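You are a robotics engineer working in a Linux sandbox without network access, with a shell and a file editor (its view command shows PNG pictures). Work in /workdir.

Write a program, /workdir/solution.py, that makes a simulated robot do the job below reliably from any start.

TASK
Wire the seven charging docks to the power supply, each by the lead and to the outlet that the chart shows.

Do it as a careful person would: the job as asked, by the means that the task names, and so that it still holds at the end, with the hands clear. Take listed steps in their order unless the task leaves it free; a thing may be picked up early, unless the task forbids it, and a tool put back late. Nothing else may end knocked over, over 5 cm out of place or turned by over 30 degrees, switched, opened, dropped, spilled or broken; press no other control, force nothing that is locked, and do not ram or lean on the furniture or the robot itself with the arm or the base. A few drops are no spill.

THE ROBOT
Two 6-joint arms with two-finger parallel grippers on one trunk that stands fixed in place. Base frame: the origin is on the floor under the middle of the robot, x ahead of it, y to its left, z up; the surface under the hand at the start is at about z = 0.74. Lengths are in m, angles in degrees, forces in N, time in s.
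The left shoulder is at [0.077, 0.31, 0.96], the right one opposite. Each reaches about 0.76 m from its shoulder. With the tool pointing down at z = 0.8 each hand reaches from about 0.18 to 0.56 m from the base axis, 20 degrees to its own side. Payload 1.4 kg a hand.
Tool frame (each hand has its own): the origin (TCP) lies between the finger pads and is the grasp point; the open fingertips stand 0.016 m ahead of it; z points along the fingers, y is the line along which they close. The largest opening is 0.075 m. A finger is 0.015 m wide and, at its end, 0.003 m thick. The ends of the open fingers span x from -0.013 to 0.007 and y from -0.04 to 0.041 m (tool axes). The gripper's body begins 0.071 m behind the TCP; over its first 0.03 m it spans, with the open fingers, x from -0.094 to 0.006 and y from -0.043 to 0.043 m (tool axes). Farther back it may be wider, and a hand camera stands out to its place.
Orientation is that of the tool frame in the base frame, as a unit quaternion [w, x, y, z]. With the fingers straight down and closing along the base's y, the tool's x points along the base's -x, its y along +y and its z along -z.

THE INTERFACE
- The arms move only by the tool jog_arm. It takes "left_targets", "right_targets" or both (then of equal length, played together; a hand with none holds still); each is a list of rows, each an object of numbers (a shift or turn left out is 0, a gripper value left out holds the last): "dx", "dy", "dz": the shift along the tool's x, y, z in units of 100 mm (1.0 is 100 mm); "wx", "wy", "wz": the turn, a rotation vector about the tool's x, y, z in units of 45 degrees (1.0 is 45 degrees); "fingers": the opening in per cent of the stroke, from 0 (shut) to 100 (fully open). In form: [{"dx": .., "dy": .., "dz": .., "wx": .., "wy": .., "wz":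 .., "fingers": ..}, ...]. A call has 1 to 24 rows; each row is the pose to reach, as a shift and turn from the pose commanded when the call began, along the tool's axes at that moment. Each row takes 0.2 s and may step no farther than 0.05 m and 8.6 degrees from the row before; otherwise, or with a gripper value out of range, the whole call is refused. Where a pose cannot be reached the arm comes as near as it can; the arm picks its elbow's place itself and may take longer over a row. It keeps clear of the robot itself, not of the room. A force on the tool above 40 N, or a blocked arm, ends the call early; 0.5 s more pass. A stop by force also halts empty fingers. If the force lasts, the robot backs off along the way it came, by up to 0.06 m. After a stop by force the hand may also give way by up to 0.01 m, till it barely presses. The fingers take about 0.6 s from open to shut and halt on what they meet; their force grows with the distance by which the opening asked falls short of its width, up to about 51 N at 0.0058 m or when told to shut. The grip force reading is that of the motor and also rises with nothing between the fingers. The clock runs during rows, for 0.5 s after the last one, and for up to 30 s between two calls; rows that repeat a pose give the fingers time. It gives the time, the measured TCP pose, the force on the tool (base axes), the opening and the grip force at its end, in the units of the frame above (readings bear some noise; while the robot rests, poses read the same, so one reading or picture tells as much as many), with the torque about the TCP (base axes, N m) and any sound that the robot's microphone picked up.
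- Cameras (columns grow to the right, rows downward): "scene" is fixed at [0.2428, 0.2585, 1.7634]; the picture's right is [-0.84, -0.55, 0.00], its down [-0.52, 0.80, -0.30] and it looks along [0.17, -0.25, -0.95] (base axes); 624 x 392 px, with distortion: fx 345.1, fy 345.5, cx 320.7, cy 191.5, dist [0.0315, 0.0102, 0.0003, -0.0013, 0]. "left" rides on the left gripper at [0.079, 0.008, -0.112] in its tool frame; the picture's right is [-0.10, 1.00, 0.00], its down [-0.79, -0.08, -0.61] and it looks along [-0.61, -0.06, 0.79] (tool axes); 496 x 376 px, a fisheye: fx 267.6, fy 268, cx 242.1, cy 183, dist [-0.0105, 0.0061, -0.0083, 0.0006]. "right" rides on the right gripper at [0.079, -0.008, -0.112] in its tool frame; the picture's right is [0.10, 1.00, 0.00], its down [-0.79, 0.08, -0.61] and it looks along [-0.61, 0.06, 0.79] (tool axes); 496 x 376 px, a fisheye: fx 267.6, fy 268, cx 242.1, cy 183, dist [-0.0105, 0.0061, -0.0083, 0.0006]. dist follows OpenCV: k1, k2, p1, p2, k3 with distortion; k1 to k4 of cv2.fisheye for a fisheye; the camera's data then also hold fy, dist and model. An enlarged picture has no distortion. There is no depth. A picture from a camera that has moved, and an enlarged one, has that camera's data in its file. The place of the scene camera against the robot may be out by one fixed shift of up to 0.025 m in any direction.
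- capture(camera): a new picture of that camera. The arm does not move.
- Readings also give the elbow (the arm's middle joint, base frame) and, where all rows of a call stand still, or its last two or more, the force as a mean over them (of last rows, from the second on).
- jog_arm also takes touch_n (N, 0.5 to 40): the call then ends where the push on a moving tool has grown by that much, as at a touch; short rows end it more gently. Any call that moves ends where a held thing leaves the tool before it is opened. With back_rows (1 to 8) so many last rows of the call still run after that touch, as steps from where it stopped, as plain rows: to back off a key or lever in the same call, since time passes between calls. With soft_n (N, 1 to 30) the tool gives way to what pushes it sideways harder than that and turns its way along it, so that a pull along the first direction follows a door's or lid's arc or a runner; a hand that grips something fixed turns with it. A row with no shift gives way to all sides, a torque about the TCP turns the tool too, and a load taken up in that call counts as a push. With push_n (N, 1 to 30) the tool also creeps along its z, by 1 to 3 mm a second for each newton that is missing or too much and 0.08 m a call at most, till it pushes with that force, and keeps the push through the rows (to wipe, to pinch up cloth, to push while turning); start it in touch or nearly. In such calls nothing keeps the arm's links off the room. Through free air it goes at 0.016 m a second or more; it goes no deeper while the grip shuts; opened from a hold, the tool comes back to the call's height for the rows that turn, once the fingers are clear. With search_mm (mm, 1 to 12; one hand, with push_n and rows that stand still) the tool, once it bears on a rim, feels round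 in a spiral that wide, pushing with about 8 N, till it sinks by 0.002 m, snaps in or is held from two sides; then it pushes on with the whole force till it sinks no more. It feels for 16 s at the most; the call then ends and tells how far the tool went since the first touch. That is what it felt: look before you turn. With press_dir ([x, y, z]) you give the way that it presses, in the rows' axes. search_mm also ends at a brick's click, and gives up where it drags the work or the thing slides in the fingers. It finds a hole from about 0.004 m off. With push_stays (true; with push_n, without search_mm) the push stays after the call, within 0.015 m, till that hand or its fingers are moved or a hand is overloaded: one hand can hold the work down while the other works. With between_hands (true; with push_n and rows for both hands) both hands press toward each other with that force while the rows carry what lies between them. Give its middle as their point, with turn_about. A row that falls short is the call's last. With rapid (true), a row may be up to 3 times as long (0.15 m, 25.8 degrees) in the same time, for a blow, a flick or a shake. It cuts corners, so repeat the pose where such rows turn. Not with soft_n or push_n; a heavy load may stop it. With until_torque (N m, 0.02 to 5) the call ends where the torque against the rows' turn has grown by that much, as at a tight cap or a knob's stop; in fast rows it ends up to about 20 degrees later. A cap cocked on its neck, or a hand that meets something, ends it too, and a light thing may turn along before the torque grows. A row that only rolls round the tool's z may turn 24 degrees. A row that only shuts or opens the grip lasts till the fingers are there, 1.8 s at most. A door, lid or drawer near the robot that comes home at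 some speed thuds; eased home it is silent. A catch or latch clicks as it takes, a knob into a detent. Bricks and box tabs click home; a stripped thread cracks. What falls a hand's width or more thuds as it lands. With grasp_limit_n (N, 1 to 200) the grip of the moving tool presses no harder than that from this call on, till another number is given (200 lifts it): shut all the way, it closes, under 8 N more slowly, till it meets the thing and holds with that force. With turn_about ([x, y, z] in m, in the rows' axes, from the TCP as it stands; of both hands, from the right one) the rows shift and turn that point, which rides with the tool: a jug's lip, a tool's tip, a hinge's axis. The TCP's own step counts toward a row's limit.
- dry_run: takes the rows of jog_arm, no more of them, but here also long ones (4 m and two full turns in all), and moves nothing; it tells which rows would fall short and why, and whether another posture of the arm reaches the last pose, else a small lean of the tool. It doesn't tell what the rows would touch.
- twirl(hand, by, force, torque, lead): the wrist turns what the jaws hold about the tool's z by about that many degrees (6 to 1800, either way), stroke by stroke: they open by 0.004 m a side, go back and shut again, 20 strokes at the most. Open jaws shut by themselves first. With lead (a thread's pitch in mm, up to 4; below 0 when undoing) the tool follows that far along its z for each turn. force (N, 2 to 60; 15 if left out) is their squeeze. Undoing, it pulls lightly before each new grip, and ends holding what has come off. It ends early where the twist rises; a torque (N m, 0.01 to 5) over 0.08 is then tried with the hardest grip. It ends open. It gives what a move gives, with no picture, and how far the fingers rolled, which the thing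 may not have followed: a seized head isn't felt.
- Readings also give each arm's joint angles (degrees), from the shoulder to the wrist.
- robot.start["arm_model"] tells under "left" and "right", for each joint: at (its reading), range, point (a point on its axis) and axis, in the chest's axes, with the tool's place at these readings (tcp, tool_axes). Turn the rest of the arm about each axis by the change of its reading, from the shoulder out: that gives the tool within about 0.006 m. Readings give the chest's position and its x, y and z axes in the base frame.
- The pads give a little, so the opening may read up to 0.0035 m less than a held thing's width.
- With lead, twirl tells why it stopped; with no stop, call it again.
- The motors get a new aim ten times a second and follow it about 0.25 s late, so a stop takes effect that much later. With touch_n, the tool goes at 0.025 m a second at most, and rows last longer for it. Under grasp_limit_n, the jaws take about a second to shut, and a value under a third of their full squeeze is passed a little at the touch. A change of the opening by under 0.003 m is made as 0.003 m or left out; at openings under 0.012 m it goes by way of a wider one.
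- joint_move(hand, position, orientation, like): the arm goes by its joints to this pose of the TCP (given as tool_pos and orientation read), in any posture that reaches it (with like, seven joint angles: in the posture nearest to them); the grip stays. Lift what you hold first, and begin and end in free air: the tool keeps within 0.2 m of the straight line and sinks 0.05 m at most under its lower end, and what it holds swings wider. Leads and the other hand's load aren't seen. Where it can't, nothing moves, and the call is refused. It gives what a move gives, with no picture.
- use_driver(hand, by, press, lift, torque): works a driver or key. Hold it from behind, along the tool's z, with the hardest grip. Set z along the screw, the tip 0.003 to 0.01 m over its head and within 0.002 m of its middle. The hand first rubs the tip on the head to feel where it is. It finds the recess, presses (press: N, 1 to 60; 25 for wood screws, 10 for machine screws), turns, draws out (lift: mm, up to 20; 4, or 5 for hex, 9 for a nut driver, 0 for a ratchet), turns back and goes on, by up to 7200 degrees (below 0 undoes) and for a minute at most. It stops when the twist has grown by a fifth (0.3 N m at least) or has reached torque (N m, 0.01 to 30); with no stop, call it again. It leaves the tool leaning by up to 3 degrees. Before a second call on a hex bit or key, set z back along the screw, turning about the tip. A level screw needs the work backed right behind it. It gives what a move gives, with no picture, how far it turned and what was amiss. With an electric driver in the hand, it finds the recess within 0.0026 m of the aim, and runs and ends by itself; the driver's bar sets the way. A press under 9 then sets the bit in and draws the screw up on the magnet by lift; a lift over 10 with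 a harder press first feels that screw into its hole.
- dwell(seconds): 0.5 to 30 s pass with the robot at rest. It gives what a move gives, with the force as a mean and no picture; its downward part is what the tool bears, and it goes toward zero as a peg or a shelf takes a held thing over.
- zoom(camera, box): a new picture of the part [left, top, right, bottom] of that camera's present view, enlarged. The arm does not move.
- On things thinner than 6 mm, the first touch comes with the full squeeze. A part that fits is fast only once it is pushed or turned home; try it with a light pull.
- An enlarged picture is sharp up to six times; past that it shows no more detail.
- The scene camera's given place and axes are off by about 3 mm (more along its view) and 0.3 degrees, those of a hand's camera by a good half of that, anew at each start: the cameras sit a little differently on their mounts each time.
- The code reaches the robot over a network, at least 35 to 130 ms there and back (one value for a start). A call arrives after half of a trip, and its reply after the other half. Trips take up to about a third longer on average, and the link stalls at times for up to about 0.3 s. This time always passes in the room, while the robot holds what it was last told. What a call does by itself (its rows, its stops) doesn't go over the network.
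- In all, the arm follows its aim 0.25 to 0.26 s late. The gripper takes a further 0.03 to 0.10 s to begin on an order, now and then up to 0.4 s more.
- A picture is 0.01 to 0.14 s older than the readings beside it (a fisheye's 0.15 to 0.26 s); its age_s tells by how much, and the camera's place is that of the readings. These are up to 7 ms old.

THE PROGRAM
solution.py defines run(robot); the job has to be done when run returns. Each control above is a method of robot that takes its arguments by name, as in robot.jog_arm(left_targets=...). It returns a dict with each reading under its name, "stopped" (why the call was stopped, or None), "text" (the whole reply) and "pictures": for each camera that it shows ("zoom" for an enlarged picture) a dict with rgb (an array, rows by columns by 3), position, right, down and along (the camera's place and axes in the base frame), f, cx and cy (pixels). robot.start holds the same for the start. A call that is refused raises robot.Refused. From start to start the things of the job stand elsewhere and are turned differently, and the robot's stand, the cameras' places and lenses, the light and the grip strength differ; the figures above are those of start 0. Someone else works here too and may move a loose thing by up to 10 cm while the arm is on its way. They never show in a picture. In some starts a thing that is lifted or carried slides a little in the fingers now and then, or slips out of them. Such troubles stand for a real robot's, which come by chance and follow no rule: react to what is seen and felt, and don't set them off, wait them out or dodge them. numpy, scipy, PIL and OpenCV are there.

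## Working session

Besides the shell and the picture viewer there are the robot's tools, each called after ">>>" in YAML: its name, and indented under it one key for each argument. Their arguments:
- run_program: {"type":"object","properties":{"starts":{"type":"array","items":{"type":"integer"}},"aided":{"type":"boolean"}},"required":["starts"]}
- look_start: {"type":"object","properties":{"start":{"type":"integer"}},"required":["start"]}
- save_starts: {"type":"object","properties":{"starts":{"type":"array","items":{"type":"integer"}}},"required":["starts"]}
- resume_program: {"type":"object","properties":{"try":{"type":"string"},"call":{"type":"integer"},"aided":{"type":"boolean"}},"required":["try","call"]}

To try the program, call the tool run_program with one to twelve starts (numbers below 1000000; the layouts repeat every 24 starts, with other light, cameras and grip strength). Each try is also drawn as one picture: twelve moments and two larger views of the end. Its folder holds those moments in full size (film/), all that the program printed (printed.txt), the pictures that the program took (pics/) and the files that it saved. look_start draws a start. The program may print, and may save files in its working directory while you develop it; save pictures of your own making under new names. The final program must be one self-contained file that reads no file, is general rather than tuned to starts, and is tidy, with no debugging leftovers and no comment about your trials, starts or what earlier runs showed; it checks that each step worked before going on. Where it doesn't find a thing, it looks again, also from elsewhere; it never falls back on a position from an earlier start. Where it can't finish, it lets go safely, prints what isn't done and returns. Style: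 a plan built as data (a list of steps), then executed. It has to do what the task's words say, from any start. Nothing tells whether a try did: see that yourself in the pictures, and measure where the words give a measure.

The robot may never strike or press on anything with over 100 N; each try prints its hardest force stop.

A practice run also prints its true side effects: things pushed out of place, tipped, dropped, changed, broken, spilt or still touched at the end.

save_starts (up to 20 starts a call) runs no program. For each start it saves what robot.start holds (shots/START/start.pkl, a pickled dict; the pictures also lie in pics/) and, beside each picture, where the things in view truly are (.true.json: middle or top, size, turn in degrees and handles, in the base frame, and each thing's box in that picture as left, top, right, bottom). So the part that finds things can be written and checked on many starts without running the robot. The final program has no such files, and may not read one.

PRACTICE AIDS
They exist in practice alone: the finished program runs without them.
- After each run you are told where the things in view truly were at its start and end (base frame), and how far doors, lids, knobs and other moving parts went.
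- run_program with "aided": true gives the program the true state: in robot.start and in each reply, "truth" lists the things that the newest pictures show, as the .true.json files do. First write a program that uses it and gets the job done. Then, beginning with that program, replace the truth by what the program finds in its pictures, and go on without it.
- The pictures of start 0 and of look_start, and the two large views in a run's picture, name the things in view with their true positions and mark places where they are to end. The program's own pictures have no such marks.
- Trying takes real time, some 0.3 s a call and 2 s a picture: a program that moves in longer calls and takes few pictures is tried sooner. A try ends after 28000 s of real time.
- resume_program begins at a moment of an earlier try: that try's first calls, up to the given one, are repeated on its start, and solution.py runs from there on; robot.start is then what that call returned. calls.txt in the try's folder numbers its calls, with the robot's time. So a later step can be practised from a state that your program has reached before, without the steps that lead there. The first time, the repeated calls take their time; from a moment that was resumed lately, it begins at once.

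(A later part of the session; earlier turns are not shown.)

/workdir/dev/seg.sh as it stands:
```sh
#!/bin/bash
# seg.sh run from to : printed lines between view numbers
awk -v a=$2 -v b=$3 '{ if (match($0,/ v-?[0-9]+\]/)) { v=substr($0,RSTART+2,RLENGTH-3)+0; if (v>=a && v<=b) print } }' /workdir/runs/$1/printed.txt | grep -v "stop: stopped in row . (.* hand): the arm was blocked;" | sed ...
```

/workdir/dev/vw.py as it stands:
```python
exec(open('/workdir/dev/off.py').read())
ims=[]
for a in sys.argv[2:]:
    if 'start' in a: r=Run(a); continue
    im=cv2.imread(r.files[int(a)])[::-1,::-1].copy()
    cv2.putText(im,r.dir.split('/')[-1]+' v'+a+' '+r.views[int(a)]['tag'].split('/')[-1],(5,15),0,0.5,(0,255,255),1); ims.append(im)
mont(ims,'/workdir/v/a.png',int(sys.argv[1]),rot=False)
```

>>> run_program:
  starts: [60,63,65,67,68,71]

```text
start 60: the program ran to its end; ended at 932 s after 610 calls; force stops 0; side effects: none; picture: runs/020_start60/film.png
truly, at the start (base frame, m): red lead middle [0.393, 0.223, 0.743]; red plug middle [0.486, 0.259, 0.747], turned 125.0 degrees; red plug middle [0.512, 0.221, 0.747], turned 125.0 degrees; blue lead middle [0.281, 0.196, 0.743]; blue plug middle [0.397, 0.178, 0.747], turned 70.0 degrees; blue plug middle [0.382, 0.134, 0.747], turned 70.0 degrees; yellow lead middle [0.281, 0.078, 0.743]; yellow plug middle [0.397, 0.095, 0.747], turned 87.0 degrees; yellow plug middle [0.394, 0.049, 0.747], turned 87.0 degrees; green lead middle [0.347, 0.02, 0.743]; green plug middle [0.466, 0.003, 0.747], turned 54.0 degrees; green plug middle [0.439, -0.034, 0.747], turned 53.0 degrees; white lead middle [0.279, -0.092, 0.743]; white plug middle [0.396, -0.095, 0.747], turned 77.0 degrees; white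 plug middle [0.386, -0.14, 0.747], turned 77.0 degrees; orange lead middle [0.311, -0.22, 0.743]
truly, at the end (base frame, m): red lead middle [0.445, 0.188, 0.768]; red plug middle [0.556, 0.16, 0.819], turned 90.0 degrees; red plug middle [0.481, 0.1, 0.764], turned 90.0 degrees; blue lead middle [0.423, -0.033, 0.802]; blue plug middle [0.556, -0.02, 0.819], turned 90.0 degrees; blue plug middle [0.481, 0.02, 0.764], turned 90.0 degrees; yellow lead middle [0.425, -0.083, 0.777]; yellow plug middle [0.556, -0.11, 0.819], turned 90.0 degrees; yellow plug middle [0.481, -0.14, 0.764], turned 90.0 degrees; green lead middle [0.44, 0.175, 0.781]; green plug middle [0.481, 0.06, 0.764], turned 90.0 degrees; green plug middle [0.556, 0.25, 0.819], turned 90.0 degrees; white lead middle [0.436, 0.065, 0.77]; white plug middle [0.481, -0.02, 0.764], turned 90.0 degrees; white plug middle [0.556, 0.07, 0.819], turned 90.0 degrees; orange lead middle [0.424, -0.215, 0.767]
26) [18.38  0.44  1.44] 0.0132 snap
[c557 v107] ===== connect ('scrubber dock',)
[c559 v108] survey left 186 blue(-123.0 197.3 -19.8 h51.5 p-1.9)
[c561 v109] crossing 0
[c561 v109] choice insert right 0.01 (-122.2 196.2 -19.8 h52.7 p-2.0) 1 place (-122.2 196.2 -19.8 h52.7 p-2.0) hold (11.2 0.0 -12.2 h0.0 p-6.0)
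[c566 v110] hover (-120.5 200.5 -15.6 h52.3 p1.2) 1.00 (-122.1 198.2 -14.0 h52.5 p-0.4) 1.00 (-125.0 193.9 -11.1 h52.9 p-3.3) 0.91 (-121.2 199.4 -14.8 h52.4 p0.6) 1.00
[c569 v110] down -0.1 [-2.44 -2.5  -0.13]
[c570 v110] grip 0.0132
[c572 v111] held (13.8 1.3 -12.4 h0.1 p-4.2) 0.67 heel [-10.63  -1.27  -5.22] expected [-10.61   0.    -5.48] w 0.0132
[c572 v111] fit True draped False
[c573 v111]   haul (-156.3 155.2 81.7 h51.9 p6.4) strain 0.3 0.0132
[c574 v111]   haul (-111.6 116.3 81.6 h39.1 p5.8) strain 0.1 0.0132
[c575 v111]   haul (-70.4 76.1 79.9 h25.9 p5.0) strain 0.2 0.0132
[c576 v111]   haul (-27.3 37.8 80.2 h13.2 p4.6) strain 0.3 0.0132
[c577 v111]   haul (15.2 0.1 82.8 h-0.3 p4.1) strain 0.4 0.0132
[c578 v111]   haul (14.8 -0.2 56.9 h-0.1 p4.1) strain 0.3 0.0132
[c581 v113] held (14.1 1.3 -12.6 h0.2 p-3.8) 0.63 heel [-10.99  -1.3   -5.01] expected [-10.63  -1.27  -5.22] w 0.0132
[c581 v113] socket True [ 0.   -0.55  0.9 ] tip [-12.82   0.1    0.22] bias [ 0.01 -0.16 -0.1  -0.32  0.24  0.05] elbow 72
[c584 v113] near [-3.14  0.53  0.1 ]
[c585 v113] poke [ 5.25 -2.52 -0.13]
[c586 v113]   push (4, 4) [ 8.12 -2.02  6.87] 0.0132 
[c587 v113]   push (0, 0) [-10.23  -7.96 -15.4 ] 0.0132 
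[c589 v114] held (14.0 1.3 -12.5 h0.1 p-3.8) 0.63 heel [-10.91  -1.31  -5.05] expected [-10.63  -1.27  -5.22] w 0.0132
[c589 v114] socket True [ 0.   -0.4  -0.42] tip [-13.36  -0.8    1.33] bias [-0.01 -0.32  0.23 -0.4   0.16  0.09] elbow 72
[c591 v114] near [-4.28  0.43 -0.18]
[c592 v114] poke [ 6.   -0.38  0.84]
[c593 v114]   push (4, 4) [7.89 0.09 1.53] 0.0132 
[c594 v114]   push (8, 11, 11) [12.26 -1.13  2.71] 0.0132 
[c595 v114]   push (11, 15, 18, 20, 20) [22.05 -2.25  3.7 ] 0.0132 snap
[c599 v114] ===== check_all ()
[c609 v118] shortfalls {'battery dock': [0.2, 0.1], 'mister dock': [0.1, 0.1], 'outlet 1': [0.2, 0.2], 'outlet 2': [-0.2, 0.1], 'outlet 3': [-0.1, -0.0], 'outlet 4': [-0.0, 0.1], 'outlet 5': [-0.1, -0.1], 'outlet 6': [-0.4, -0.0], 'outlet 7': [-0.0, -0.1], 'pager dock': [-0.1], 'radio dock': [-0.1, -0.4], 'scanner dock': [0.2, 0.0], 'scrubber dock': [0.1, 0.4], 'torch dock': [-0.1]} set()
[c609 v118] ===== finish ()
real time 978 in calls 920

start 63: the program ran to its end; ended at 1199 s after 787 calls; force stops 0; side effects: none; picture: runs/020_start63/film.png
truly, at the start (base frame, m): red lead middle [0.273, 0.183, 0.743]; red plug middle [0.351, 0.27, 0.747], turned 126.0 degrees; red plug middle [0.379, 0.233, 0.747], turned 126.0 degrees; blue lead middle [0.395, 0.216, 0.744]; blue plug middle [0.503, 0.259, 0.747], turned 101.0 degrees; blue plug middle [0.511, 0.213, 0.747], turned 101.0 degrees; yellow lead middle [0.305, 0.046, 0.743]; yellow plug middle [0.401, 0.113, 0.747], turned 114.0 degrees; yellow plug middle [0.419, 0.071, 0.747], turned 114.0 degrees; green lead middle [0.299, -0.029, 0.743]; green plug middle [0.407, 0.018, 0.747], turned 102.0 degrees; green plug middle [0.417, -0.027, 0.747], turned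 102.0 degrees; white lead middle [0.328, -0.094, 0.743]; white plug middle [0.442, -0.066, 0.747], turned 93.0 degrees; white plug middle [0.444, -0.112, 0.747], turned 93.0 degrees; orange lead middle [0.253, -0.158, 0.743]
truly, at the end (base frame, m): red lead middle [0.423, 0.169, 0.768]; red plug middle [0.556, 0.16, 0.819], turned 90.0 degrees; red plug middle [0.481, 0.1, 0.764], turned 90.0 degrees; blue lead middle [0.426, 0.037, 0.782]; blue plug middle [0.556, -0.02, 0.819], turned 90.0 degrees; blue plug middle [0.481, 0.02, 0.764], turned 90.0 degrees; yellow lead middle [0.435, -0.081, 0.769]; yellow plug middle [0.556, -0.11, 0.819], turned 90.0 degrees; yellow plug middle [0.481, -0.14, 0.764], turned 90.0 degrees; green lead middle [0.436, 0.174, 0.777]; green plug middle [0.481, 0.06, 0.764], turned 90.0 degrees; green plug middle [0.556, 0.25, 0.819], turned 90.0 degrees; white lead middle [0.434, 0.065, 0.774]; white plug middle [0.481, -0.02, 0.764], turned 90.0 degrees; white plug middle [0.556, 0.07, 0.819], turned 91.0 degrees; orange lead middle [0.424, -0.211, 0.768]
ect ('mister dock',)
[c728 v139] survey right -90 yellow(-20.8 -101.5 -18.9 h-13.5 p-13.3)
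[c730 v140] crossing 0
[c730 v140] choice tug right 0.32 (-21.1 -104.0 -18.5 h-14.4 p-12.1) 1 place (-135.7 -82.2 -22.7 h-24.7 p0.0) hold (5.7 0.0 -9.4 h0.0 p27.0)
[c730 v140] tug yellow (-110.0 -40.0 -17.5 h-30.0 p0.0)
[c733 v141] cable 1.0 0.81
[c736 v141] down 6.4 [0.44 0.9  6.39]
[c737 v141] grip 0.0021
[c738 v141]   haul (-159.8 -62.2 -9.3 h-24.9 p-28.8) strain 0.2 0.0021
[c739 v141]   haul (-166.3 -10.5 5.6 h-30.3 p-26.3) strain 0.7 0.0021
[c740 v141]   haul (-209.4 14.9 -19.4 h-30.2 p-26.9) strain 0.5 0.0021
[c746 v142] survey right -40 yellow(-88.8 -32.9 -19.4 h12.9 p-12.3)
[c748 v143] crossing 0
[c748 v143] choice insert right 0.00 (-86.3 -30.7 -18.8 h12.9 p-9.0) 1 place (-86.3 -30.7 -18.8 h12.9 p-9.0) hold (11.0 0.0 -11.0 h0.0 p0.0)
[c751 v144] hover (-87.0 -31.5 -16.5 h12.5 p-9.5) 1.00 (-90.2 -32.4 -13.5 h12.6 p-11.7) 1.00 (-93.2 -33.3 -10.7 h12.8 p-14.0) 1.00 (-89.8 -32.3 -13.9 h12.6 p-11.6) 1.00
[c756 v144] down -0.1 [-1.64 -0.02 -0.05]
[c757 v144] grip 0.0137
[c759 v145] held (10.1 0.8 -10.3 h-0.2 p0.7) 0.83 heel [-7.37 -0.84 -6.44] expected [-9.37  0.   -6.11] w 0.0137
[c759 v145] fit True draped False
[c760 v145]   haul (-139.9 -42.4 80.3 h12.2 p-10.0) strain 0.1 0.0137
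[c761 v145]   haul (-88.4 -58.9 78.5 h8.4 p-7.4) strain 0.3 0.0137
[c762 v145]   haul (-34.2 -76.6 79.0 h4.3 p-3.8) strain 0.2 0.0137
[c763 v145]   haul (19.5 -89.9 79.5 h0.3 p-0.7) strain 0.1 0.0137
[c764 v145]   haul (18.5 -92.9 55.1 h-0.1 p-0.9) strain 0.5 0.0137
[c767 v147] held (9.3 0.8 -9.9 h-0.2 p0.2) 0.8 heel [-6.51 -0.77 -6.91] expected [-7.37 -0.84 -6.44] w 0.0137
[c767 v147] socket True [-0.    0.1   0.03] tip [-13.51   0.74  -0.63] bias [ 0.   -0.05 -0.28 -0.25  0.17 -0.07] elbow 82
[c768 v147] near [-3.21 -0.31  0.59]
[c769 v147] poke [ 5.88 -1.36 -0.57]
[c770 v147]   push (4, 4) [6.71 0.63 0.75] 0.0137 
[c771 v147]   push (8, 11, 11) [12.42  0.58  1.67] 0.0137 
[c772 v147]   push (11, 15, 18, 20, 20) [20.46  0.35  3.39] 0.0137 snap
[c786 v151] shortfalls {'battery dock': [-0.2, 0.0], 'mister dock': [0.1, 0.1], 'outlet 1': [-0.1, 0.1], 'outlet 2': [-0.1, 0.0], 'outlet 3': [-0.0, -0.3], 'outlet 4': [-0.1, 0.2], 'outlet 5': [-0.1, 0.0], 'outlet 6': [-0.0, 0.1], 'outlet 7': [-0.0, -0.2], 'pager dock': [-0.1], 'radio dock': [-0.1, -0.3], 'scanner dock': [0.4, 0.1], 'scrubber dock': [0.1, 0.4], 'torch dock': [0.1]} set()
[c786 v151] ===== finish ()
real time 1258 in calls 1182

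start 65: the program ran to its end; ended at 1105 s after 735 calls; force stops 0; side effects: none; picture: runs/020_start65/film.png
truly, at the start (base frame, m): red lead middle [0.386, 0.167, 0.744]; red plug middle [0.492, 0.193, 0.747], turned 87.0 degrees; red plug middle [0.509, 0.143, 0.747], turned 88.0 degrees; blue lead middle [0.293, 0.168, 0.743]; blue plug middle [0.403, 0.126, 0.747], turned 60.0 degrees; blue plug middle [0.379, 0.088, 0.747], turned 58.0 degrees; yellow lead middle [0.306, 0.074, 0.743]; yellow plug middle [0.417, 0.035, 0.747], turned 59.0 degrees; yellow plug middle [0.393, -0.005, 0.747], turned 59.0 degrees; green lead middle [0.308, -0.086, 0.743]; green plug middle [0.421, -0.056, 0.747], turned 93.0 degrees; green plug middle [0.424, -0.102, 0.747], turned 93.0 degrees; white lead middle [0.318, -0.163, 0.743]; white plug middle [0.434, -0.145, 0.747], turned 88.0 degrees; white plug middle [0.432, -0.191, 0.747], turned 88.0 degrees; orange lead middle [0.298, -0.281, 0.743]
truly, at the end (base frame, m): red lead middle [0.424, 0.12, 0.769]; red plug middle [0.556, 0.11, 0.819], turned 90.0 degrees; red plug middle [0.481, 0.05, 0.764], turned 90.0 degrees; blue lead middle [0.413, -0.057, 0.793]; blue plug middle [0.556, -0.07, 0.819], turned 90.0 degrees; blue plug middle [0.481, -0.03, 0.764], turned 90.0 degrees; yellow lead middle [0.431, -0.12, 0.791]; yellow plug middle [0.556, -0.159, 0.819], turned 88.0 degrees; yellow plug middle [0.48, -0.189, 0.764], turned 87.0 degrees; green lead middle [0.435, 0.124, 0.777]; green plug middle [0.481, 0.01, 0.764], turned 90.0 degrees; green plug middle [0.556, 0.2, 0.819], turned 90.0 degrees; white lead middle [0.433, 0.015, 0.775]; white plug middle [0.481, -0.07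, 0.764], turned 89.0 degrees; white plug middle [0.555, 0.02, 0.819], turned 91.0 degrees; orange lead middle [0.425, -0.264, 0.765]
p 0.0136
[c684 v130] held (3.4 0.5 -10.0 h0.3 p0.6) 0.72 heel [-0.63 -0.54 -6.86] expected [-1.56  0.   -5.48] w 0.0136
[c684 v130] fit False draped False
[c684 v130] put blue (-110.0 20.0 -17.5 h0.0 p0.0)
[c685 v130]   haul (-101.5 18.3 20.5 h-0.6 p-0.4) strain 0.1 0.0136
[c686 v130]   haul (-103.0 19.4 -7.3 h-0.1 p-0.5) strain 0.2 0.0136
[c694 v131] survey right 20 blue(-88.2 -31.1 -19.3 h-54.9 p-5.4)
[c696 v132] crossing 35
[c696 v132] choice insert right 0.07 (-88.2 -34.8 -19.8 h-58.6 p-1.4) 1 place (-88.2 -34.8 -19.8 h-58.6 p-1.4) hold (11.0 0.0 -11.0 h0.0 p0.0)
[c699 v133] hover (-87.5 -34.9 -17.7 h-58.3 p0.6) 1.00 (-89.0 -32.6 -15.8 h-58.1 p-1.4) 1.00 (-92.1 -28.1 -12.0 h-58.0 p-5.1) 0.78 (-88.0 -34.1 -17.0 h-58.2 p-0.0) 1.00
[c701 v133] down 1.0 [-2.13 -1.12  0.98]
[c702 v133] grip 0.0136
[c704 v134] held (13.4 1.0 -11.0 h0.5 p1.7) 0.73 heel [-10.8   -0.88  -5.52] expected [-9.1   0.   -5.25] w 0.0136
[c704 v134] fit True draped False
[c705 v134]   haul (-111.7 -3.9 75.8 h-59.0 p3.8) strain 2.1 0.0136
[c706 v134]   haul (-50.0 3.6 78.5 h-29.1 p-0.1) strain 0.2 0.0136
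[c707 v134]   haul (16.6 4.2 86.1 h0.1 p-1.2) strain 0.2 0.0136
[c708 v134]   haul (15.2 0.1 57.0 h-0.3 p-1.6) strain 0.3 0.0136
[c711 v136] held (12.6 0.9 -10.6 h-0.0 p1.5) 0.76 heel [-10.    -0.87  -5.98] expected [-10.8   -0.88  -5.52] w 0.0136
[c711 v136] socket True [ 0.   -0.37  0.97] tip [-15.2    0.93  -0.3 ] bias [ 0.01  0.06 -0.53 -0.04  0.03 -0.08] elbow 81
[c713 v136] near [-6.13  0.54  0.2 ]
[c714 v136] poke [ 6.05 -1.41 -1.24]
[c715 v136]   push (4, 4) [ 7.37 -0.9   1.31] 0.0136 
[c716 v136]   push (8, 11, 11) [12.28 -2.77  2.74] 0.0136 
[c717 v136]   stop: stopped in row 5 (right hand): the arm was blocked; the commanded pose is now the measured one
[c717 v136]   push (11, 15, 18, 20, 20) [12.55 -0.33  1.45] 0.0136 
[c719 v136]   stop: stopped in row 9 (right hand): the arm was blocked; the commanded pose is now the measured one
[c719 v136]   push (12, 18, 23, 26, 26) [17.52 -0.8   2.49] 0.0136 snap
[c723 v136] ===== check_all ()
[c734 v140] shortfalls {'battery dock': [-0.2, 0.0], 'mister dock': [-0.1, -0.1], 'outlet 1': [-0.0, 0.1], 'outlet 2': [-0.1, -0.0], 'outlet 3': [-0.1, -0.1], 'outlet 4': [-0.1, 0.1], 'outlet 5': [0.1, 0.1], 'outlet 6': [-0.3, -0.1], 'outlet 7': [0.6, 0.4], 'pager dock': [-0.3], 'radio dock': [-0.3, -0.2], 'scanner dock': [0.3, 0.1], 'scrubber dock': [0.1, 0.0], 'torch dock': [0.2]} set()
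[c734 v140] ===== finish ()
real time 1156 in calls 1088

start 67: the program ran to its end; ended at 1527 s after 1054 calls; force stops 0; side effects: none; picture: runs/020_start67/film.png
truly, at the start (base frame, m): red lead middle [0.391, 0.123, 0.744]; red plug middle [0.49, 0.185, 0.747], turned 110.0 degrees; red plug middle [0.507, 0.143, 0.747], turned 111.0 degrees; blue lead middle [0.356, 0.1, 0.746]; blue plug middle [0.474, 0.084, 0.748], turned 75.0 degrees; blue plug middle [0.456, 0.038, 0.747], turned 69.0 degrees; yellow lead middle [0.288, -0.029, 0.743]; yellow plug middle [0.403, -0.013, 0.747], turned 87.0 degrees; yellow plug middle [0.401, -0.059, 0.747], turned 87.0 degrees; green lead middle [0.309, -0.113, 0.743]; green plug middle [0.425, -0.1, 0.747], turned 85.0 degrees; green plug middle [0.421, -0.146, 0.747], turned 85.0 degrees; white lead middle [0.306, -0.234, 0.743]; white plug middle [0.413, -0.189, 0.747], turned 99.0 degrees; white plug middle [0.423, -0.234, 0.747], turned 104.0 degrees; orange lead middle [0.26, -0.3, 0.745]
truly, at the end (base frame, m): red lead middle [0.419, 0.067, 0.777]; red plug middle [0.556, 0.06, 0.819], turned 90.0 degrees; red plug middle [0.48, 0.0, 0.763], turned 90.0 degrees; blue lead middle [0.423, -0.127, 0.78]; blue plug middle [0.556, -0.12, 0.819], turned 89.0 degrees; blue plug middle [0.481, -0.08, 0.764], turned -90.0 degrees; yellow lead middle [0.428, -0.183, 0.768]; yellow plug middle [0.556, -0.21, 0.819], turned 90.0 degrees; yellow plug middle [0.481, -0.24, 0.764], turned 90.0 degrees; green lead middle [0.454, 0.06, 0.788]; green plug middle [0.502, -0.057, 0.804], turned 167.0 degrees; green plug middle [0.556, 0.15, 0.819], turned 91.0 degrees; white lead middle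 [0.424, -0.053, 0.768]; white plug middle [0.481, -0.12, 0.764], turned 89.0 degrees; white plug middle [0.555, -0.03, 0.818], turned 91.0 degrees; orange lead middle [0.451, -0.313, 0.769]
ght 80
[c887 v215] survey right 35
[c889 v216] survey right 35
[c893 v218] survey right 135
[c895 v219] survey right 135
[c899 v221] survey right -65
[c901 v222] survey right -65
[c906 v224] survey left 235
[c908 v225] survey left 235
[c913 v227] survey right -165
[c915 v228] survey right -165
[c920 v230] survey left 335
[c922 v231] survey left 335
[c927 v233] survey right -265
[c929 v234] survey right -265
[c931 v235] TROUBLE no loose green plug is in sight
[c941 v239] shortfalls {'battery dock': [0.1, -0.0], 'mister dock': [0.1, 0.1], 'outlet 1': [0.2, 0.5], 'outlet 3': [-0.3, -0.0], 'outlet 4': [-0.1, 0.2], 'outlet 5': [-0.0, -0.1], 'outlet 6': [-0.3, 0.0], 'outlet 7': [-0.1, -0.1], 'pager dock': [-0.1], 'radio dock': [-0.9, -0.3], 'scanner dock': [0.3, 0.9], 'scrubber dock': [-0.0, 0.0], 'torch dock': [0.0]} {'outlet 2'}
[c941 v239] ===== connect ('outlet 2',)
[c943 v240] survey right 80
[c945 v241] survey right 80
[c949 v243] survey right 65
[c951 v244] survey right 65
[c955 v246] survey right 165
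[c957 v247] survey right 165
[c961 v249] survey right -35
[c963 v250] survey right -35
[c968 v252] survey left 265
[c970 v253] survey left 265
[c975 v255] survey right -135
[c977 v256] survey right -135
[c981 v258] survey right -235
[c983 v259] survey right -235
[c987 v261] survey right -335
[c989 v262] survey right -335
[c991 v263] TROUBLE no loose green plug is in sight
[c991 v263] ===== connect ('outlet 2',)
[c993 v264] survey right 80
[c995 v265] survey right 80
[c999 v267] survey right 100
[c1001 v268] survey right 100
[c1005 v270] survey right 0
[c1007 v271] survey right 0
[c1011 v273] survey right 200
[c1014 v274] survey left 200
[c1019 v276] survey right -100
[c1021 v277] survey right -100
[c1026 v279] survey left 300
[c1028 v280] survey left 300
[c1033 v282] survey right -200
[c1035 v283] survey right -200
[c1039 v285] survey right -300
[c1041 v286] survey right -300
[c1043 v287] TROUBLE no loose green plug is in sight
[c1053 v291] shortfalls {'battery dock': [0.2, -0.1], 'mister dock': [0.1, 0.0], 'outlet 1': [0.2, 0.7], 'outlet 3': [-0.3, 0.0], 'outlet 4': [-0.1, 0.1], 'outlet 5': [-0.1, -0.1], 'outlet 6': [-0.2, 0.1], 'outlet 7': [-0.1, -0.0], 'pager dock': [-0.2], 'radio dock': [-1.2, -0.5], 'scanner dock': [0.3, 0.9], 'scrubber dock': [0.1, 0.1], 'torch dock': [0.0]} {'outlet 2'}
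[c1053 v291] TROUBLE these may not be right: outlet 2
not done: check_all - these may not be right: outlet 2
[c1053 v291] ===== finish ()
real time 1616 in calls 1508

start 68: the program ran to its end; ended at 981 s after 642 calls; force stops 0; side effects: none; picture: runs/020_start68/film.png
truly, at the start (base frame, m): red lead middle [0.411, 0.076, 0.743]; red plug middle [0.519, 0.114, 0.747], turned 104.0 degrees; red plug middle [0.53, 0.069, 0.747], turned 104.0 degrees; blue lead middle [0.265, 0.03, 0.743]; blue plug middle [0.382, 0.037, 0.747], turned 82.0 degrees; blue plug middle [0.376, -0.008, 0.747], turned 82.0 degrees; yellow lead middle [0.293, -0.104, 0.743]; yellow plug middle [0.404, -0.064, 0.747], turned 98.0 degrees; yellow plug middle [0.41, -0.11, 0.747], turned 98.0 degrees; green lead middle [0.31, -0.18, 0.743]; green plug middle [0.425, -0.153, 0.747], turned 92.0 degrees; green plug middle [0.426, -0.199, 0.747], turned 92.0 degrees; white lead middle [0.271, -0.288, 0.745]; white plug middle [0.381, -0.247, 0.747], turned 101.0 degrees; white plug middle [0.387, -0.29, 0.748], turned 95.0 degrees; orange lead middle [0.312, -0.329, 0.743]
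truly, at the end (base frame, m): red lead middle [0.435, 0.032, 0.769]; red plug middle [0.556, 0.01, 0.819], turned 90.0 degrees; red plug middle [0.481, -0.05, 0.764], turned 90.0 degrees; blue lead middle [0.423, -0.183, 0.8]; blue plug middle [0.556, -0.17, 0.819], turned 89.0 degrees; blue plug middle [0.481, -0.13, 0.764], turned 90.0 degrees; yellow lead middle [0.427, -0.233, 0.769]; yellow plug middle [0.556, -0.26, 0.819], turned 90.0 degrees; yellow plug middle [0.481, -0.29, 0.764], turned 90.0 degrees; green lead middle [0.436, 0.025, 0.77]; green plug middle [0.48, -0.09, 0.764], turned 89.0 degrees; green plug middle [0.556, 0.1, 0.819], turned 91.0 degrees; white lead middle [0.435, -0.085, 0.77]; white plug middle [0.481, -0.17, 0.764], turned 89.0 degrees; white plug middle [0.556, -0.08, 0.819], turned 90.0 degrees; orange lead middle [0.424, -0.366, 0.767]
20) [15.06 -0.26  2.18] 0.0132 snap
[c579 v106] ===== connect ('scrubber dock',)
[c581 v107] survey right 209 blue(-117.1 213.8 -18.4 h49.7 p-2.9)
[c583 v108] crossing 0
[c583 v108] choice tug left 0.27 (-112.6 214.4 -19.1 h50.7 p-1.9) 1 place (-140.3 179.6 -22.7 h52.5 p0.0) hold (5.7 0.0 -9.4 h0.0 p27.0)
[c584 v108] tug blue (-140.0 150.0 -17.5 h60.0 p0.0)
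[c588 v109] cable 2.0 0.74
[c591 v109] down 4.9 [ 0.33 -0.89  4.88]
[c592 v109] grip 0.002
[c593 v109]   haul (-157.2 152.5 -11.9 h53.9 p-27.5) strain 0.4 0.002
[c594 v109]   haul (-159.5 115.4 -17.9 h59.9 p-27.0) strain 0.3 0.002
[c601 v110] survey right 150 blue(-141.0 159.0 -20.1 h68.9 p7.7)
[c603 v111] crossing 0
[c603 v111] choice insert right 0.00 (-137.9 159.5 -19.5 h64.8 p-3.0) 1 place (-137.9 159.5 -19.5 h64.8 p-3.0) hold (11.0 0.0 -11.0 h0.0 p0.0)
[c606 v112] hover (-139.3 163.3 -17.5 h64.4 p0.0) 1.00 (-140.4 160.3 -15.3 h64.7 p-2.2) 1.00 (-142.5 154.0 -10.6 h66.0 p-5.7) 0.67 (-139.5 162.8 -17.2 h64.4 p-0.1) 1.00
[c611 v112] down 0.8 [1.12 2.   0.81]
[c612 v112] grip 0.0135
[c614 v113] held (9.1 0.2 -10.7 h-0.2 p1.7) 0.7 heel [-6.45 -0.27 -5.93] expected [-5.19  0.   -4.54] w 0.0135
[c614 v113] fit True draped False
[c615 v113]   haul (-160.4 116.6 81.4 h65.0 p-0.7) strain 0.3 0.0135
[c616 v113]   haul (-98.5 80.1 80.2 h43.2 p-1.2) strain 0.3 0.0135
[c617 v113]   haul (-40.7 38.5 80.0 h22.1 p-1.8) strain 0.1 0.0135
[c618 v113]   haul (20.9 1.2 80.7 h0.3 p-1.8) strain 0.3 0.0135
[c619 v113]   haul (18.9 -2.2 53.9 h0.2 p-1.9) strain 0.0 0.0135
[c622 v115] held (8.2 0.2 -10.2 h-0.0 p1.5) 0.69 heel [-5.54 -0.17 -6.5 ] expected [-6.45 -0.27 -5.93] w 0.0135
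[c622 v115] socket True [ 0.   -0.63 -0.15] tip [-14.85   1.01   0.39] bias [-0.08 -0.   -0.36 -0.04 -0.04  0.1 ] elbow 93
[c623 v115] near [-2.46 -0.03 -0.03]
[c624 v115] poke [ 3.86 -0.15  0.42]
[c625 v115]   push (4, 4) [ 5.77 -0.7   1.59] 0.0135 
[c626 v115]   push (8, 11, 11) [ 9.85 -1.87  2.86] 0.0135 
[c627 v115]   push (11, 15, 18, 20, 20) [17.86 -3.13  4.95] 0.0135 snap
[c631 v115] ===== check_all ()
[c641 v119] shortfalls {'battery dock': [0.2, 0.1], 'mister dock': [0.3, 0.2], 'outlet 1': [0.1, -0.0], 'outlet 2': [0.0, 0.0], 'outlet 3': [-0.0, 0.0], 'outlet 4': [-0.1, 0.1], 'outlet 5': [-0.1, -0.1], 'outlet 6': [-0.3, 0.0], 'outlet 7': [-0.2, -0.2], 'pager dock': [-0.0], 'radio dock': [-0.4, -0.0], 'scanner dock': [0.0, 0.1], 'scrubber dock': [0.2, 0.2], 'torch dock': [0.2]} set()
[c641 v119] ===== finish ()
real time 1034 in calls 977

start 71: the program ran to its end; ended at 1112 s after 736 calls; force stops 0; side effects: none; picture: runs/020_start71/film.png
truly, at the start (base frame, m): red lead middle [0.387, 0.275, 0.743]; red plug middle [0.502, 0.295, 0.747], turned 89.0 degrees; red plug middle [0.501, 0.249, 0.747], turned 89.0 degrees; blue lead middle [0.359, 0.122, 0.748]; blue plug middle [0.454, 0.188, 0.747], turned 113.0 degrees; blue plug middle [0.472, 0.147, 0.747], turned 113.0 degrees; yellow lead middle [0.299, 0.15, 0.743]; yellow plug middle [0.407, 0.105, 0.747], turned 56.0 degrees; yellow plug middle [0.381, 0.067, 0.747], turned 56.0 degrees; green lead middle [0.345, 0.036, 0.743]; green plug middle [0.465, 0.047, 0.747], turned 74.0 degrees; green plug middle [0.452, 0.003, 0.747], turned 74.0 degrees; white lead middle [0.348, -0.122, 0.743]; white plug middle [0.451, -0.065, 0.747], turned 108.0 degrees; white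 plug middle [0.465, -0.108, 0.747], turned 108.0 degrees; orange lead middle [0.355, -0.211, 0.743]
truly, at the end (base frame, m): red lead middle [0.422, 0.168, 0.769]; red plug middle [0.556, 0.16, 0.819], turned 90.0 degrees; red plug middle [0.481, 0.1, 0.764], turned 90.0 degrees; blue lead middle [0.438, -0.036, 0.796]; blue plug middle [0.481, 0.02, 0.764], turned 90.0 degrees; blue plug middle [0.556, -0.02, 0.819], turned 90.0 degrees; yellow lead middle [0.429, -0.077, 0.792]; yellow plug middle [0.556, -0.11, 0.819], turned 90.0 degrees; yellow plug middle [0.481, -0.14, 0.764], turned 90.0 degrees; green lead middle [0.438, 0.172, 0.778]; green plug middle [0.481, 0.06, 0.764], turned 90.0 degrees; green plug middle [0.556, 0.25, 0.819], turned 90.0 degrees; white lead middle [0.433, 0.064, 0.774]; white plug middle [0.481, -0.02, 0.764], turned 90.0 degrees; white plug middle [0.556, 0.07, 0.819], turned 90.0 degrees; orange lead middle [0.425, -0.213, 0.764]
.1], 'outlet 1': [-0.0, 0.0], 'outlet 2': [-0.2, -0.1], 'outlet 3': [-0.0, -0.1], 'outlet 4': [-0.1, -0.1], 'outlet 5': [-0.1, 0.1], 'outlet 6': [-0.1, 0.0], 'outlet 7': [0.0, -0.1], 'pager dock': [], 'radio dock': [-0.1, -0.0], 'scanner dock': [0.4, 0.2], 'scrubber dock': [0.3, 0.3], 'torch dock': [-0.0]} {'pager dock'}
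[c690 v131] ===== connect ('pager dock',)
[c692 v132] survey right -270 orange(-82.2 -287.0 -19.9 h-54.5 p-6.7)
[c694 v133] crossing 0
[c694 v133] choice insert right 0.00 (-80.8 -288.5 -19.4 h-55.8 p-4.9) 1 place (-80.8 -288.5 -19.4 h-55.8 p-4.9) hold (11.0 0.0 -11.0 h0.0 p0.0)
[c697 v134] hover (-80.9 -288.4 -17.9 h-55.5 p-5.3) 1.00 (-82.6 -286.3 -15.8 h-55.4 p-7.1) 1.00 (-85.7 -282.3 -11.9 h-55.0 p-10.4) 0.81 (-81.6 -287.5 -17.0 h-55.5 p-6.1) 1.00
[c701 v134] down 1.1 [0.5  0.61 1.14]
[c702 v134] grip 0.0133
[c704 v135] held (10.0 -0.0 -12.0 h-0.4 p1.0) 0.65 heel [-7.25  0.   -4.72] expected [-9.24  0.   -5.01] w 0.0133
[c704 v135] fit True draped False
[c705 v135]   haul (-111.6 -243.4 81.1 h-55.6 p-5.6) strain 0.3 0.0133
[c706 v135]   haul (-46.7 -258.3 78.9 h-27.5 p-3.7) strain 0.1 0.0133
[c707 v135]   haul (20.1 -270.9 82.1 h0.4 p-0.7) strain 0.2 0.0133
[c708 v135]   haul (19.0 -269.9 57.3 h0.6 p-0.8) strain 0.1 0.0133
[c711 v137] held (9.5 -0.0 -11.7 h-0.4 p0.8) 0.67 heel [-6.72 -0.01 -5.03] expected [-7.25  0.   -4.72] w 0.0133
[c711 v137] socket True [-0.    0.28 -0.43] tip [-13.38  -1.09   1.36] bias [ 0.08  0.07 -0.51  0.07  0.05  0.09] elbow 99
[c714 v137] near [-4.35  0.08  0.18]
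[c715 v137] poke [ 5.26  0.67 -1.26]
[c716 v137]   push (4, 4) [6.6  0.42 0.17] 0.0133 
[c717 v137]   push (8, 11, 11) [12.36  1.53  1.33] 0.0133 
[c718 v137]   stop: stopped in row 5 (right hand): the arm was blocked; the commanded pose is now the measured one
[c718 v137]   push (11, 15, 18, 20, 20) [11.84  0.89  0.45] 0.0133 
[c720 v137]   stop: stopped in row 9 (right hand): the arm was blocked; the commanded pose is now the measured one
[c720 v137]   push (12, 18, 23, 26, 26) [16.81  0.47  1.37] 0.0133 snap
[c735 v141] shortfalls {'battery dock': [0.0, 0.1], 'mister dock': [0.2, 0.0], 'outlet 1': [-0.0, 0.1], 'outlet 2': [-0.1, -0.0], 'outlet 3': [0.0, 0.0], 'outlet 4': [-0.1, -0.2], 'outlet 5': [-0.1, 0.1], 'outlet 6': [-0.4, 0.0], 'outlet 7': [0.1, -0.0], 'pager dock': [-0.1], 'radio dock': [-0.1, -0.1], 'scanner dock': [0.4, 0.1], 'scrubber dock': [0.1, 0.3], 'torch dock': [-0.0]} set()
[c735 v141] ===== finish ()
real time 1188 in calls 1119
```

```bash
cd /workdir; dev/sum.sh 020; python3 dev/ins.py 020 | cut -c1-260 | tail -12
```

```text
## 020_start60 MODE B
 back:blue@19+put back:yellow@24+put o1@29~. radio@35~. o2@41. torch@47. o4@53. scanner@59~. o6@65. pager@71. o5@77. battery@83. o7@89. mister@95. o3@101. scrubber@107.. check_all:@114
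## 020_start63 MODE B
 back:blue@19+put+put+put back:yellow@31+put+put o1@40~. radio@46~. o2@52. torch@58. o4@64. scanner@70~. o6@76. pager@82. o5@88+DRAW. battery@94. o7@100. mister@106. o3@112. scrubber@118[v120 no hand can get at blue] scrubber@120. check_all:@126 reseat:o6 np.float6@130[v132 fingers missed orange] reseat:o6 np.float6@132 mister@138+tug.
## 020_start65 MODE B
 back:blue@19+put+put back:yellow@28+put+put+put o1@40~. radio@46. o2@52. torch@58. o4@64. scanner@70+put~. o6@80. pager@86. o5@92. battery@98. o7@104. mister@110. o3@116+DRAW. scrubber@122+put+put. check_all:@136
## 020_start67 MODE B
 back:blue@19+put+put back:yellow@28+put o1@33~. radio@39~. o2@45. torch@51. o4@57. scanner@63~.. o6@70. pager@76. o5@82+DRAW. battery@88. o7@94. mister@100+put. o3@110[v113 fingers missed blue] o3@113+DRAW. scrubber@119+tug. check_all:@131 o2@135[v159 no loose green is in sight] o2@159[v183 no loose green is in sight] o2@187[v211 no loose green is in sight] o2@211[v235 no loose green is in sight] o2@239[v263 no loose green is in sight] o2@263[v287 no loose green is in sight][v291 these may not be right: outlet 2]
  not done: check_all - these may not be right: outlet 2
## 020_start68 MODE B
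 back:blue@15 back:yellow@16+put o1@21~. radio@27~. o2@33. torch@39+put+tug. o4@52. scanner@58~. o6@64. pager@70. o5@76+DRAW. battery@82. o7@88. mister@94. o3@100. scrubber@106+tug. check_all:@115
## 020_start71 MODE B
 back:blue@19+put+put back:yellow@28+put o1@33~. radio@39~. o2@45. torch@51. o4@57. scanner@63. o6@69. pager@75. o5@81+DRAW. battery@87+put. o7@97+tug. mister@106. o3@112. scrubber@118+tug. check_all:@127 pager@131.
heel z -12 -6 21 ok 20 maxz 2.4 creep -0.4
heel z -6 -4.5 50 ok 48 maxz 2.4 creep 0.1
heel z -4.5 -3 11 ok 11 maxz 1.7 creep 0.2
heel z -3 -1.5 4 ok 4 maxz 1.8 creep -0.1
heel z -1.5 1 0 ok 0 maxz nan creep nan
(np.float64(11.0), np.float64(0.0), np.float64(-12.0), np.float64(0.0), np.float64(-6.0)) 5 ok 4 first dx 1.8+-1.1 dz -0.3+-0.8
(np.float64(11.0), np.float64(0.0), np.float64(-11.0), np.float64(0.0), np.float64(0.0)) 76 ok 74 first dx 0.5+-2.1 dz -0.1+-1.0
(np.float64(14.0), np.float64(0.0), np.float64(-14.0), np.float64(0.0), np.float64(0.0)) 3 ok 3 first dx -0.8+-0.7 dz -0.8+-0.7
(np.float64(14.0), np.float64(0.0), np.float64(-11.0), np.float64(0.0), np.float64(0.0)) 2 ok 2 first dx 1.4+-0.7 dz 0.0+-0.0
020_start60 113 scrubber dock right want 11.2 -12.2 -6.0 heel -10.99 -5.01 elb 72.0 poke [5.25, -2.52, -0.13] [[8.12, -2.02, 6.87], [-10.23, -7.96, -15.4]]
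020_start63 82 outlet 6 right want 11.0 -11.0 0.0 heel -3.13 -4.53 elb 104.0 poke [3.32, 0.24, 0.02] [[5.98, 0.38, 0.89], [10.87, 0.79, 1.99], [11.5, 0.24, 1.37], [12.22, 0.12, 1.85], [8.47, 2.7, 1.01], [14.1, -0.03, 3.37]]
020_start67 69 scanner dock right want 11.0 -11.0 0.0 heel -7.32 -6.76 elb 67.0 poke [3.34, -2.05, -3.23] [[4.74, -2.92, -2.72], [6.87, -4.53, -1.43], [4.74, -2.45, -2.16], [5.44, -2.8, -1.55], [-11.05, -5.27, -13.9]]/workdir/dev/ins.py:29: RuntimeWarning: Mean of empty slice.
  k=(hx>=lo)&(hx<hi); print('heel x',lo,hi,k.sum(),'ok',ok[k].sum(),'maxz %.1f'%zz[k].mean(),'creep %.1f'%creep[k].mean(), 'hz %.1f'%hz[k].mean())
numpy/_core/_methods.py:144: RuntimeWarning: invalid value encountered in scalar divide
  ret = ret.dtype.type(ret / rcount)
/workdir/dev/ins.py:31: RuntimeWarning: Mean of empty slice.
  k=(hz>=lo)&(hz<hi); print('heel z',lo,hi,k.sum(),'ok',ok[k].sum(),'maxz %.1f'%zz[k].mean(),'creep %.1f'%creep[k].mean())
```

```bash
cd /workdir; dev/seg.sh 020_start67 110 132 | grep -v "push\|stop\|hover\|near\|poke" | cut -c1-150 | awk '!/haul/ || $NF<0.01 || $(NF-1)>1.2'; python3 dev/vw.py 4 020_start67 20 32 111 112 113 114 115 117 120 121 123 133
```

```text
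[c561 v110] held (12.8 -1.7 -11.6 h0.3 p2.6) 0.65 heel [-10.26 1.71 -4.8 ] expected [-10.1 1.81 -5.05] w 0.0134
[c561 v110] socket True [ 0. -0.83 -0.28] tip [-13.61 2.13 -0.11] bias [-0.15 0.09 -0.34 -0.29 0.04 -0.01] elbow 97
[c574 v110] ===== connect ('outlet 3',)
[c576 v111] survey right 187 blue(-60.4 108.8 -18.0 h-21.4 p-1.1)
[c578 v112] crossing 127
[c578 v112] crossing 126
[c578 v112] choice insert left 0.23 (-85.9 81.2 -19.6 h-77.7 p-1.3) 2 place (-85.9 81.2 -19.6 h-77.7 p-1.3) hold (11.0 0.0 -14.5 h0.0 p0.0)
[c586 v113] down 7.5 [ 4.42 -3.73 5.74]
[c587 v113] grip 0.0056
[c587 v113] TROUBLE the fingers missed the blue plug
[c592 v113] ===== connect ('outlet 3',)
[c595 v114] survey right 152 blue(-54.6 108.0 -18.3 h-27.1 p-3.3) blue(-77.3 85.5 -19.1 h-62.5 p-2.3)
[c597 v115] crossing 138
[c597 v115] crossing 131
[c597 v115] choice insert left 0.08 (-73.9 78.8 -17.8 h-68.8 p2.2) 2 place (-73.9 78.8 -17.8 h-68.8 p2.2) hold (11.0 0.0 -11.0 h0.0 p0.0)
[c609 v116] down 5.2 [ 5.02 -2.23 1.62]
[c610 v116] grip 0.0137
[c612 v117] held (5.7 2.2 -12.2 h-0.0 p-0.3) 0.7 heel [-2.86 -2.17 -4.67] expected [-3.27 0. -5.25] w 0.0137
[c612 v117] fit True draped False
[c612 v117] draw out [-120. -30.]
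[c619 v117] haul (-64.4 109.2 397.8 h-1.9 p43.6) strain 1.5 0.0134
[c621 v117] haul (-70.4 40.3 472.1 h2.8 p53.2) strain 1.3 0.0134
[c622 v117] haul (-75.6 -29.0 466.5 h0.8 p60.1) strain 1.5 0.0134
[c635 v119] held (5.7 2.2 -12.2 h-0.2 p-0.1) 0.74 heel [-2.85 -2.26 -4.7 ] expected [-2.86 -2.17 -4.67] w 0.0134
[c635 v119] socket True [0. 1.15 0.67] tip [-12.6 0.36 -0.63] bias [ 0.05 0.2 -0.42 0.02 0.18 -0.07] elbow 63
[c646 v119] ===== connect ('scrubber dock',)
[c649 v120] survey right -30
[c651 v121] survey right -30
[c655 v123] survey right 0 blue(-75.8 169.6 -18.3 h50.7 p-5.4)
[c657 v124] crossing 15
[c657 v124] choice tug left 0.28 (-74.0 172.8 -17.4 h52.8 p-6.5) 1 place (-107.3 129.8 -22.7 h51.1 p0.0) hold (5.7 0.0 -9.4 h0.0 p27.0)
[c658 v124] tug blue (-155.0 120.0 -17.5 h60.0 p0.0)
[c661 v125] cable -2.0 0.75
[c665 v125] down 3.4 [ 0.02 -1.11 3.43]
[c666 v125] grip 0.0014
[c667 v125] haul (-121.0 102.9 -15.9 h51.6 p-27.3) strain 0.1 0.0014
[c668 v125] haul (-157.0 114.7 5.8 h59.6 p-27.0) strain 0.1 0.0014
[c669 v125] haul (-181.2 74.6 -17.5 h60.2 p-27.1) strain 0.2 0.0014
[c676 v126] survey right 120 blue(-169.5 133.0 -19.9 h72.1 p4.8)
[c678 v127] crossing 0
[c678 v127] choice insert right 0.00 (-167.2 137.4 -19.2 h70.8 p-1.5) 1 place (-167.2 137.4 -19.2 h70.8 p-1.5) hold (11.0 0.0 -11.0 h0.0 p0.0)
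[c683 v128] down 0.1 [-1.66 -2.62 0.12]
[c684 v128] grip 0.0134
[c686 v129] held (15.8 -1.5 -11.0 h0.1 p3.9) 0.69 heel [-13.39 1.57 -4.99] expected [-10.94 0. -5.61] w 0.0134
[c686 v129] fit True draped False
[c694 v131] held (16.3 -1.4 -11.3 h0.5 p4.5) 0.67 heel [-13.83 1.51 -4.47] expected [-13.39 1.57 -4.99] w 0.0134
[c694 v131] socket True [ 0. -0.45 0.19] tip [-13.74 -0.59 -0.57] bias [-0.14 0.16 -0.47 -0.19 -0.03 0.15] elbow 85
[c705 v131] ===== check_all ()
```

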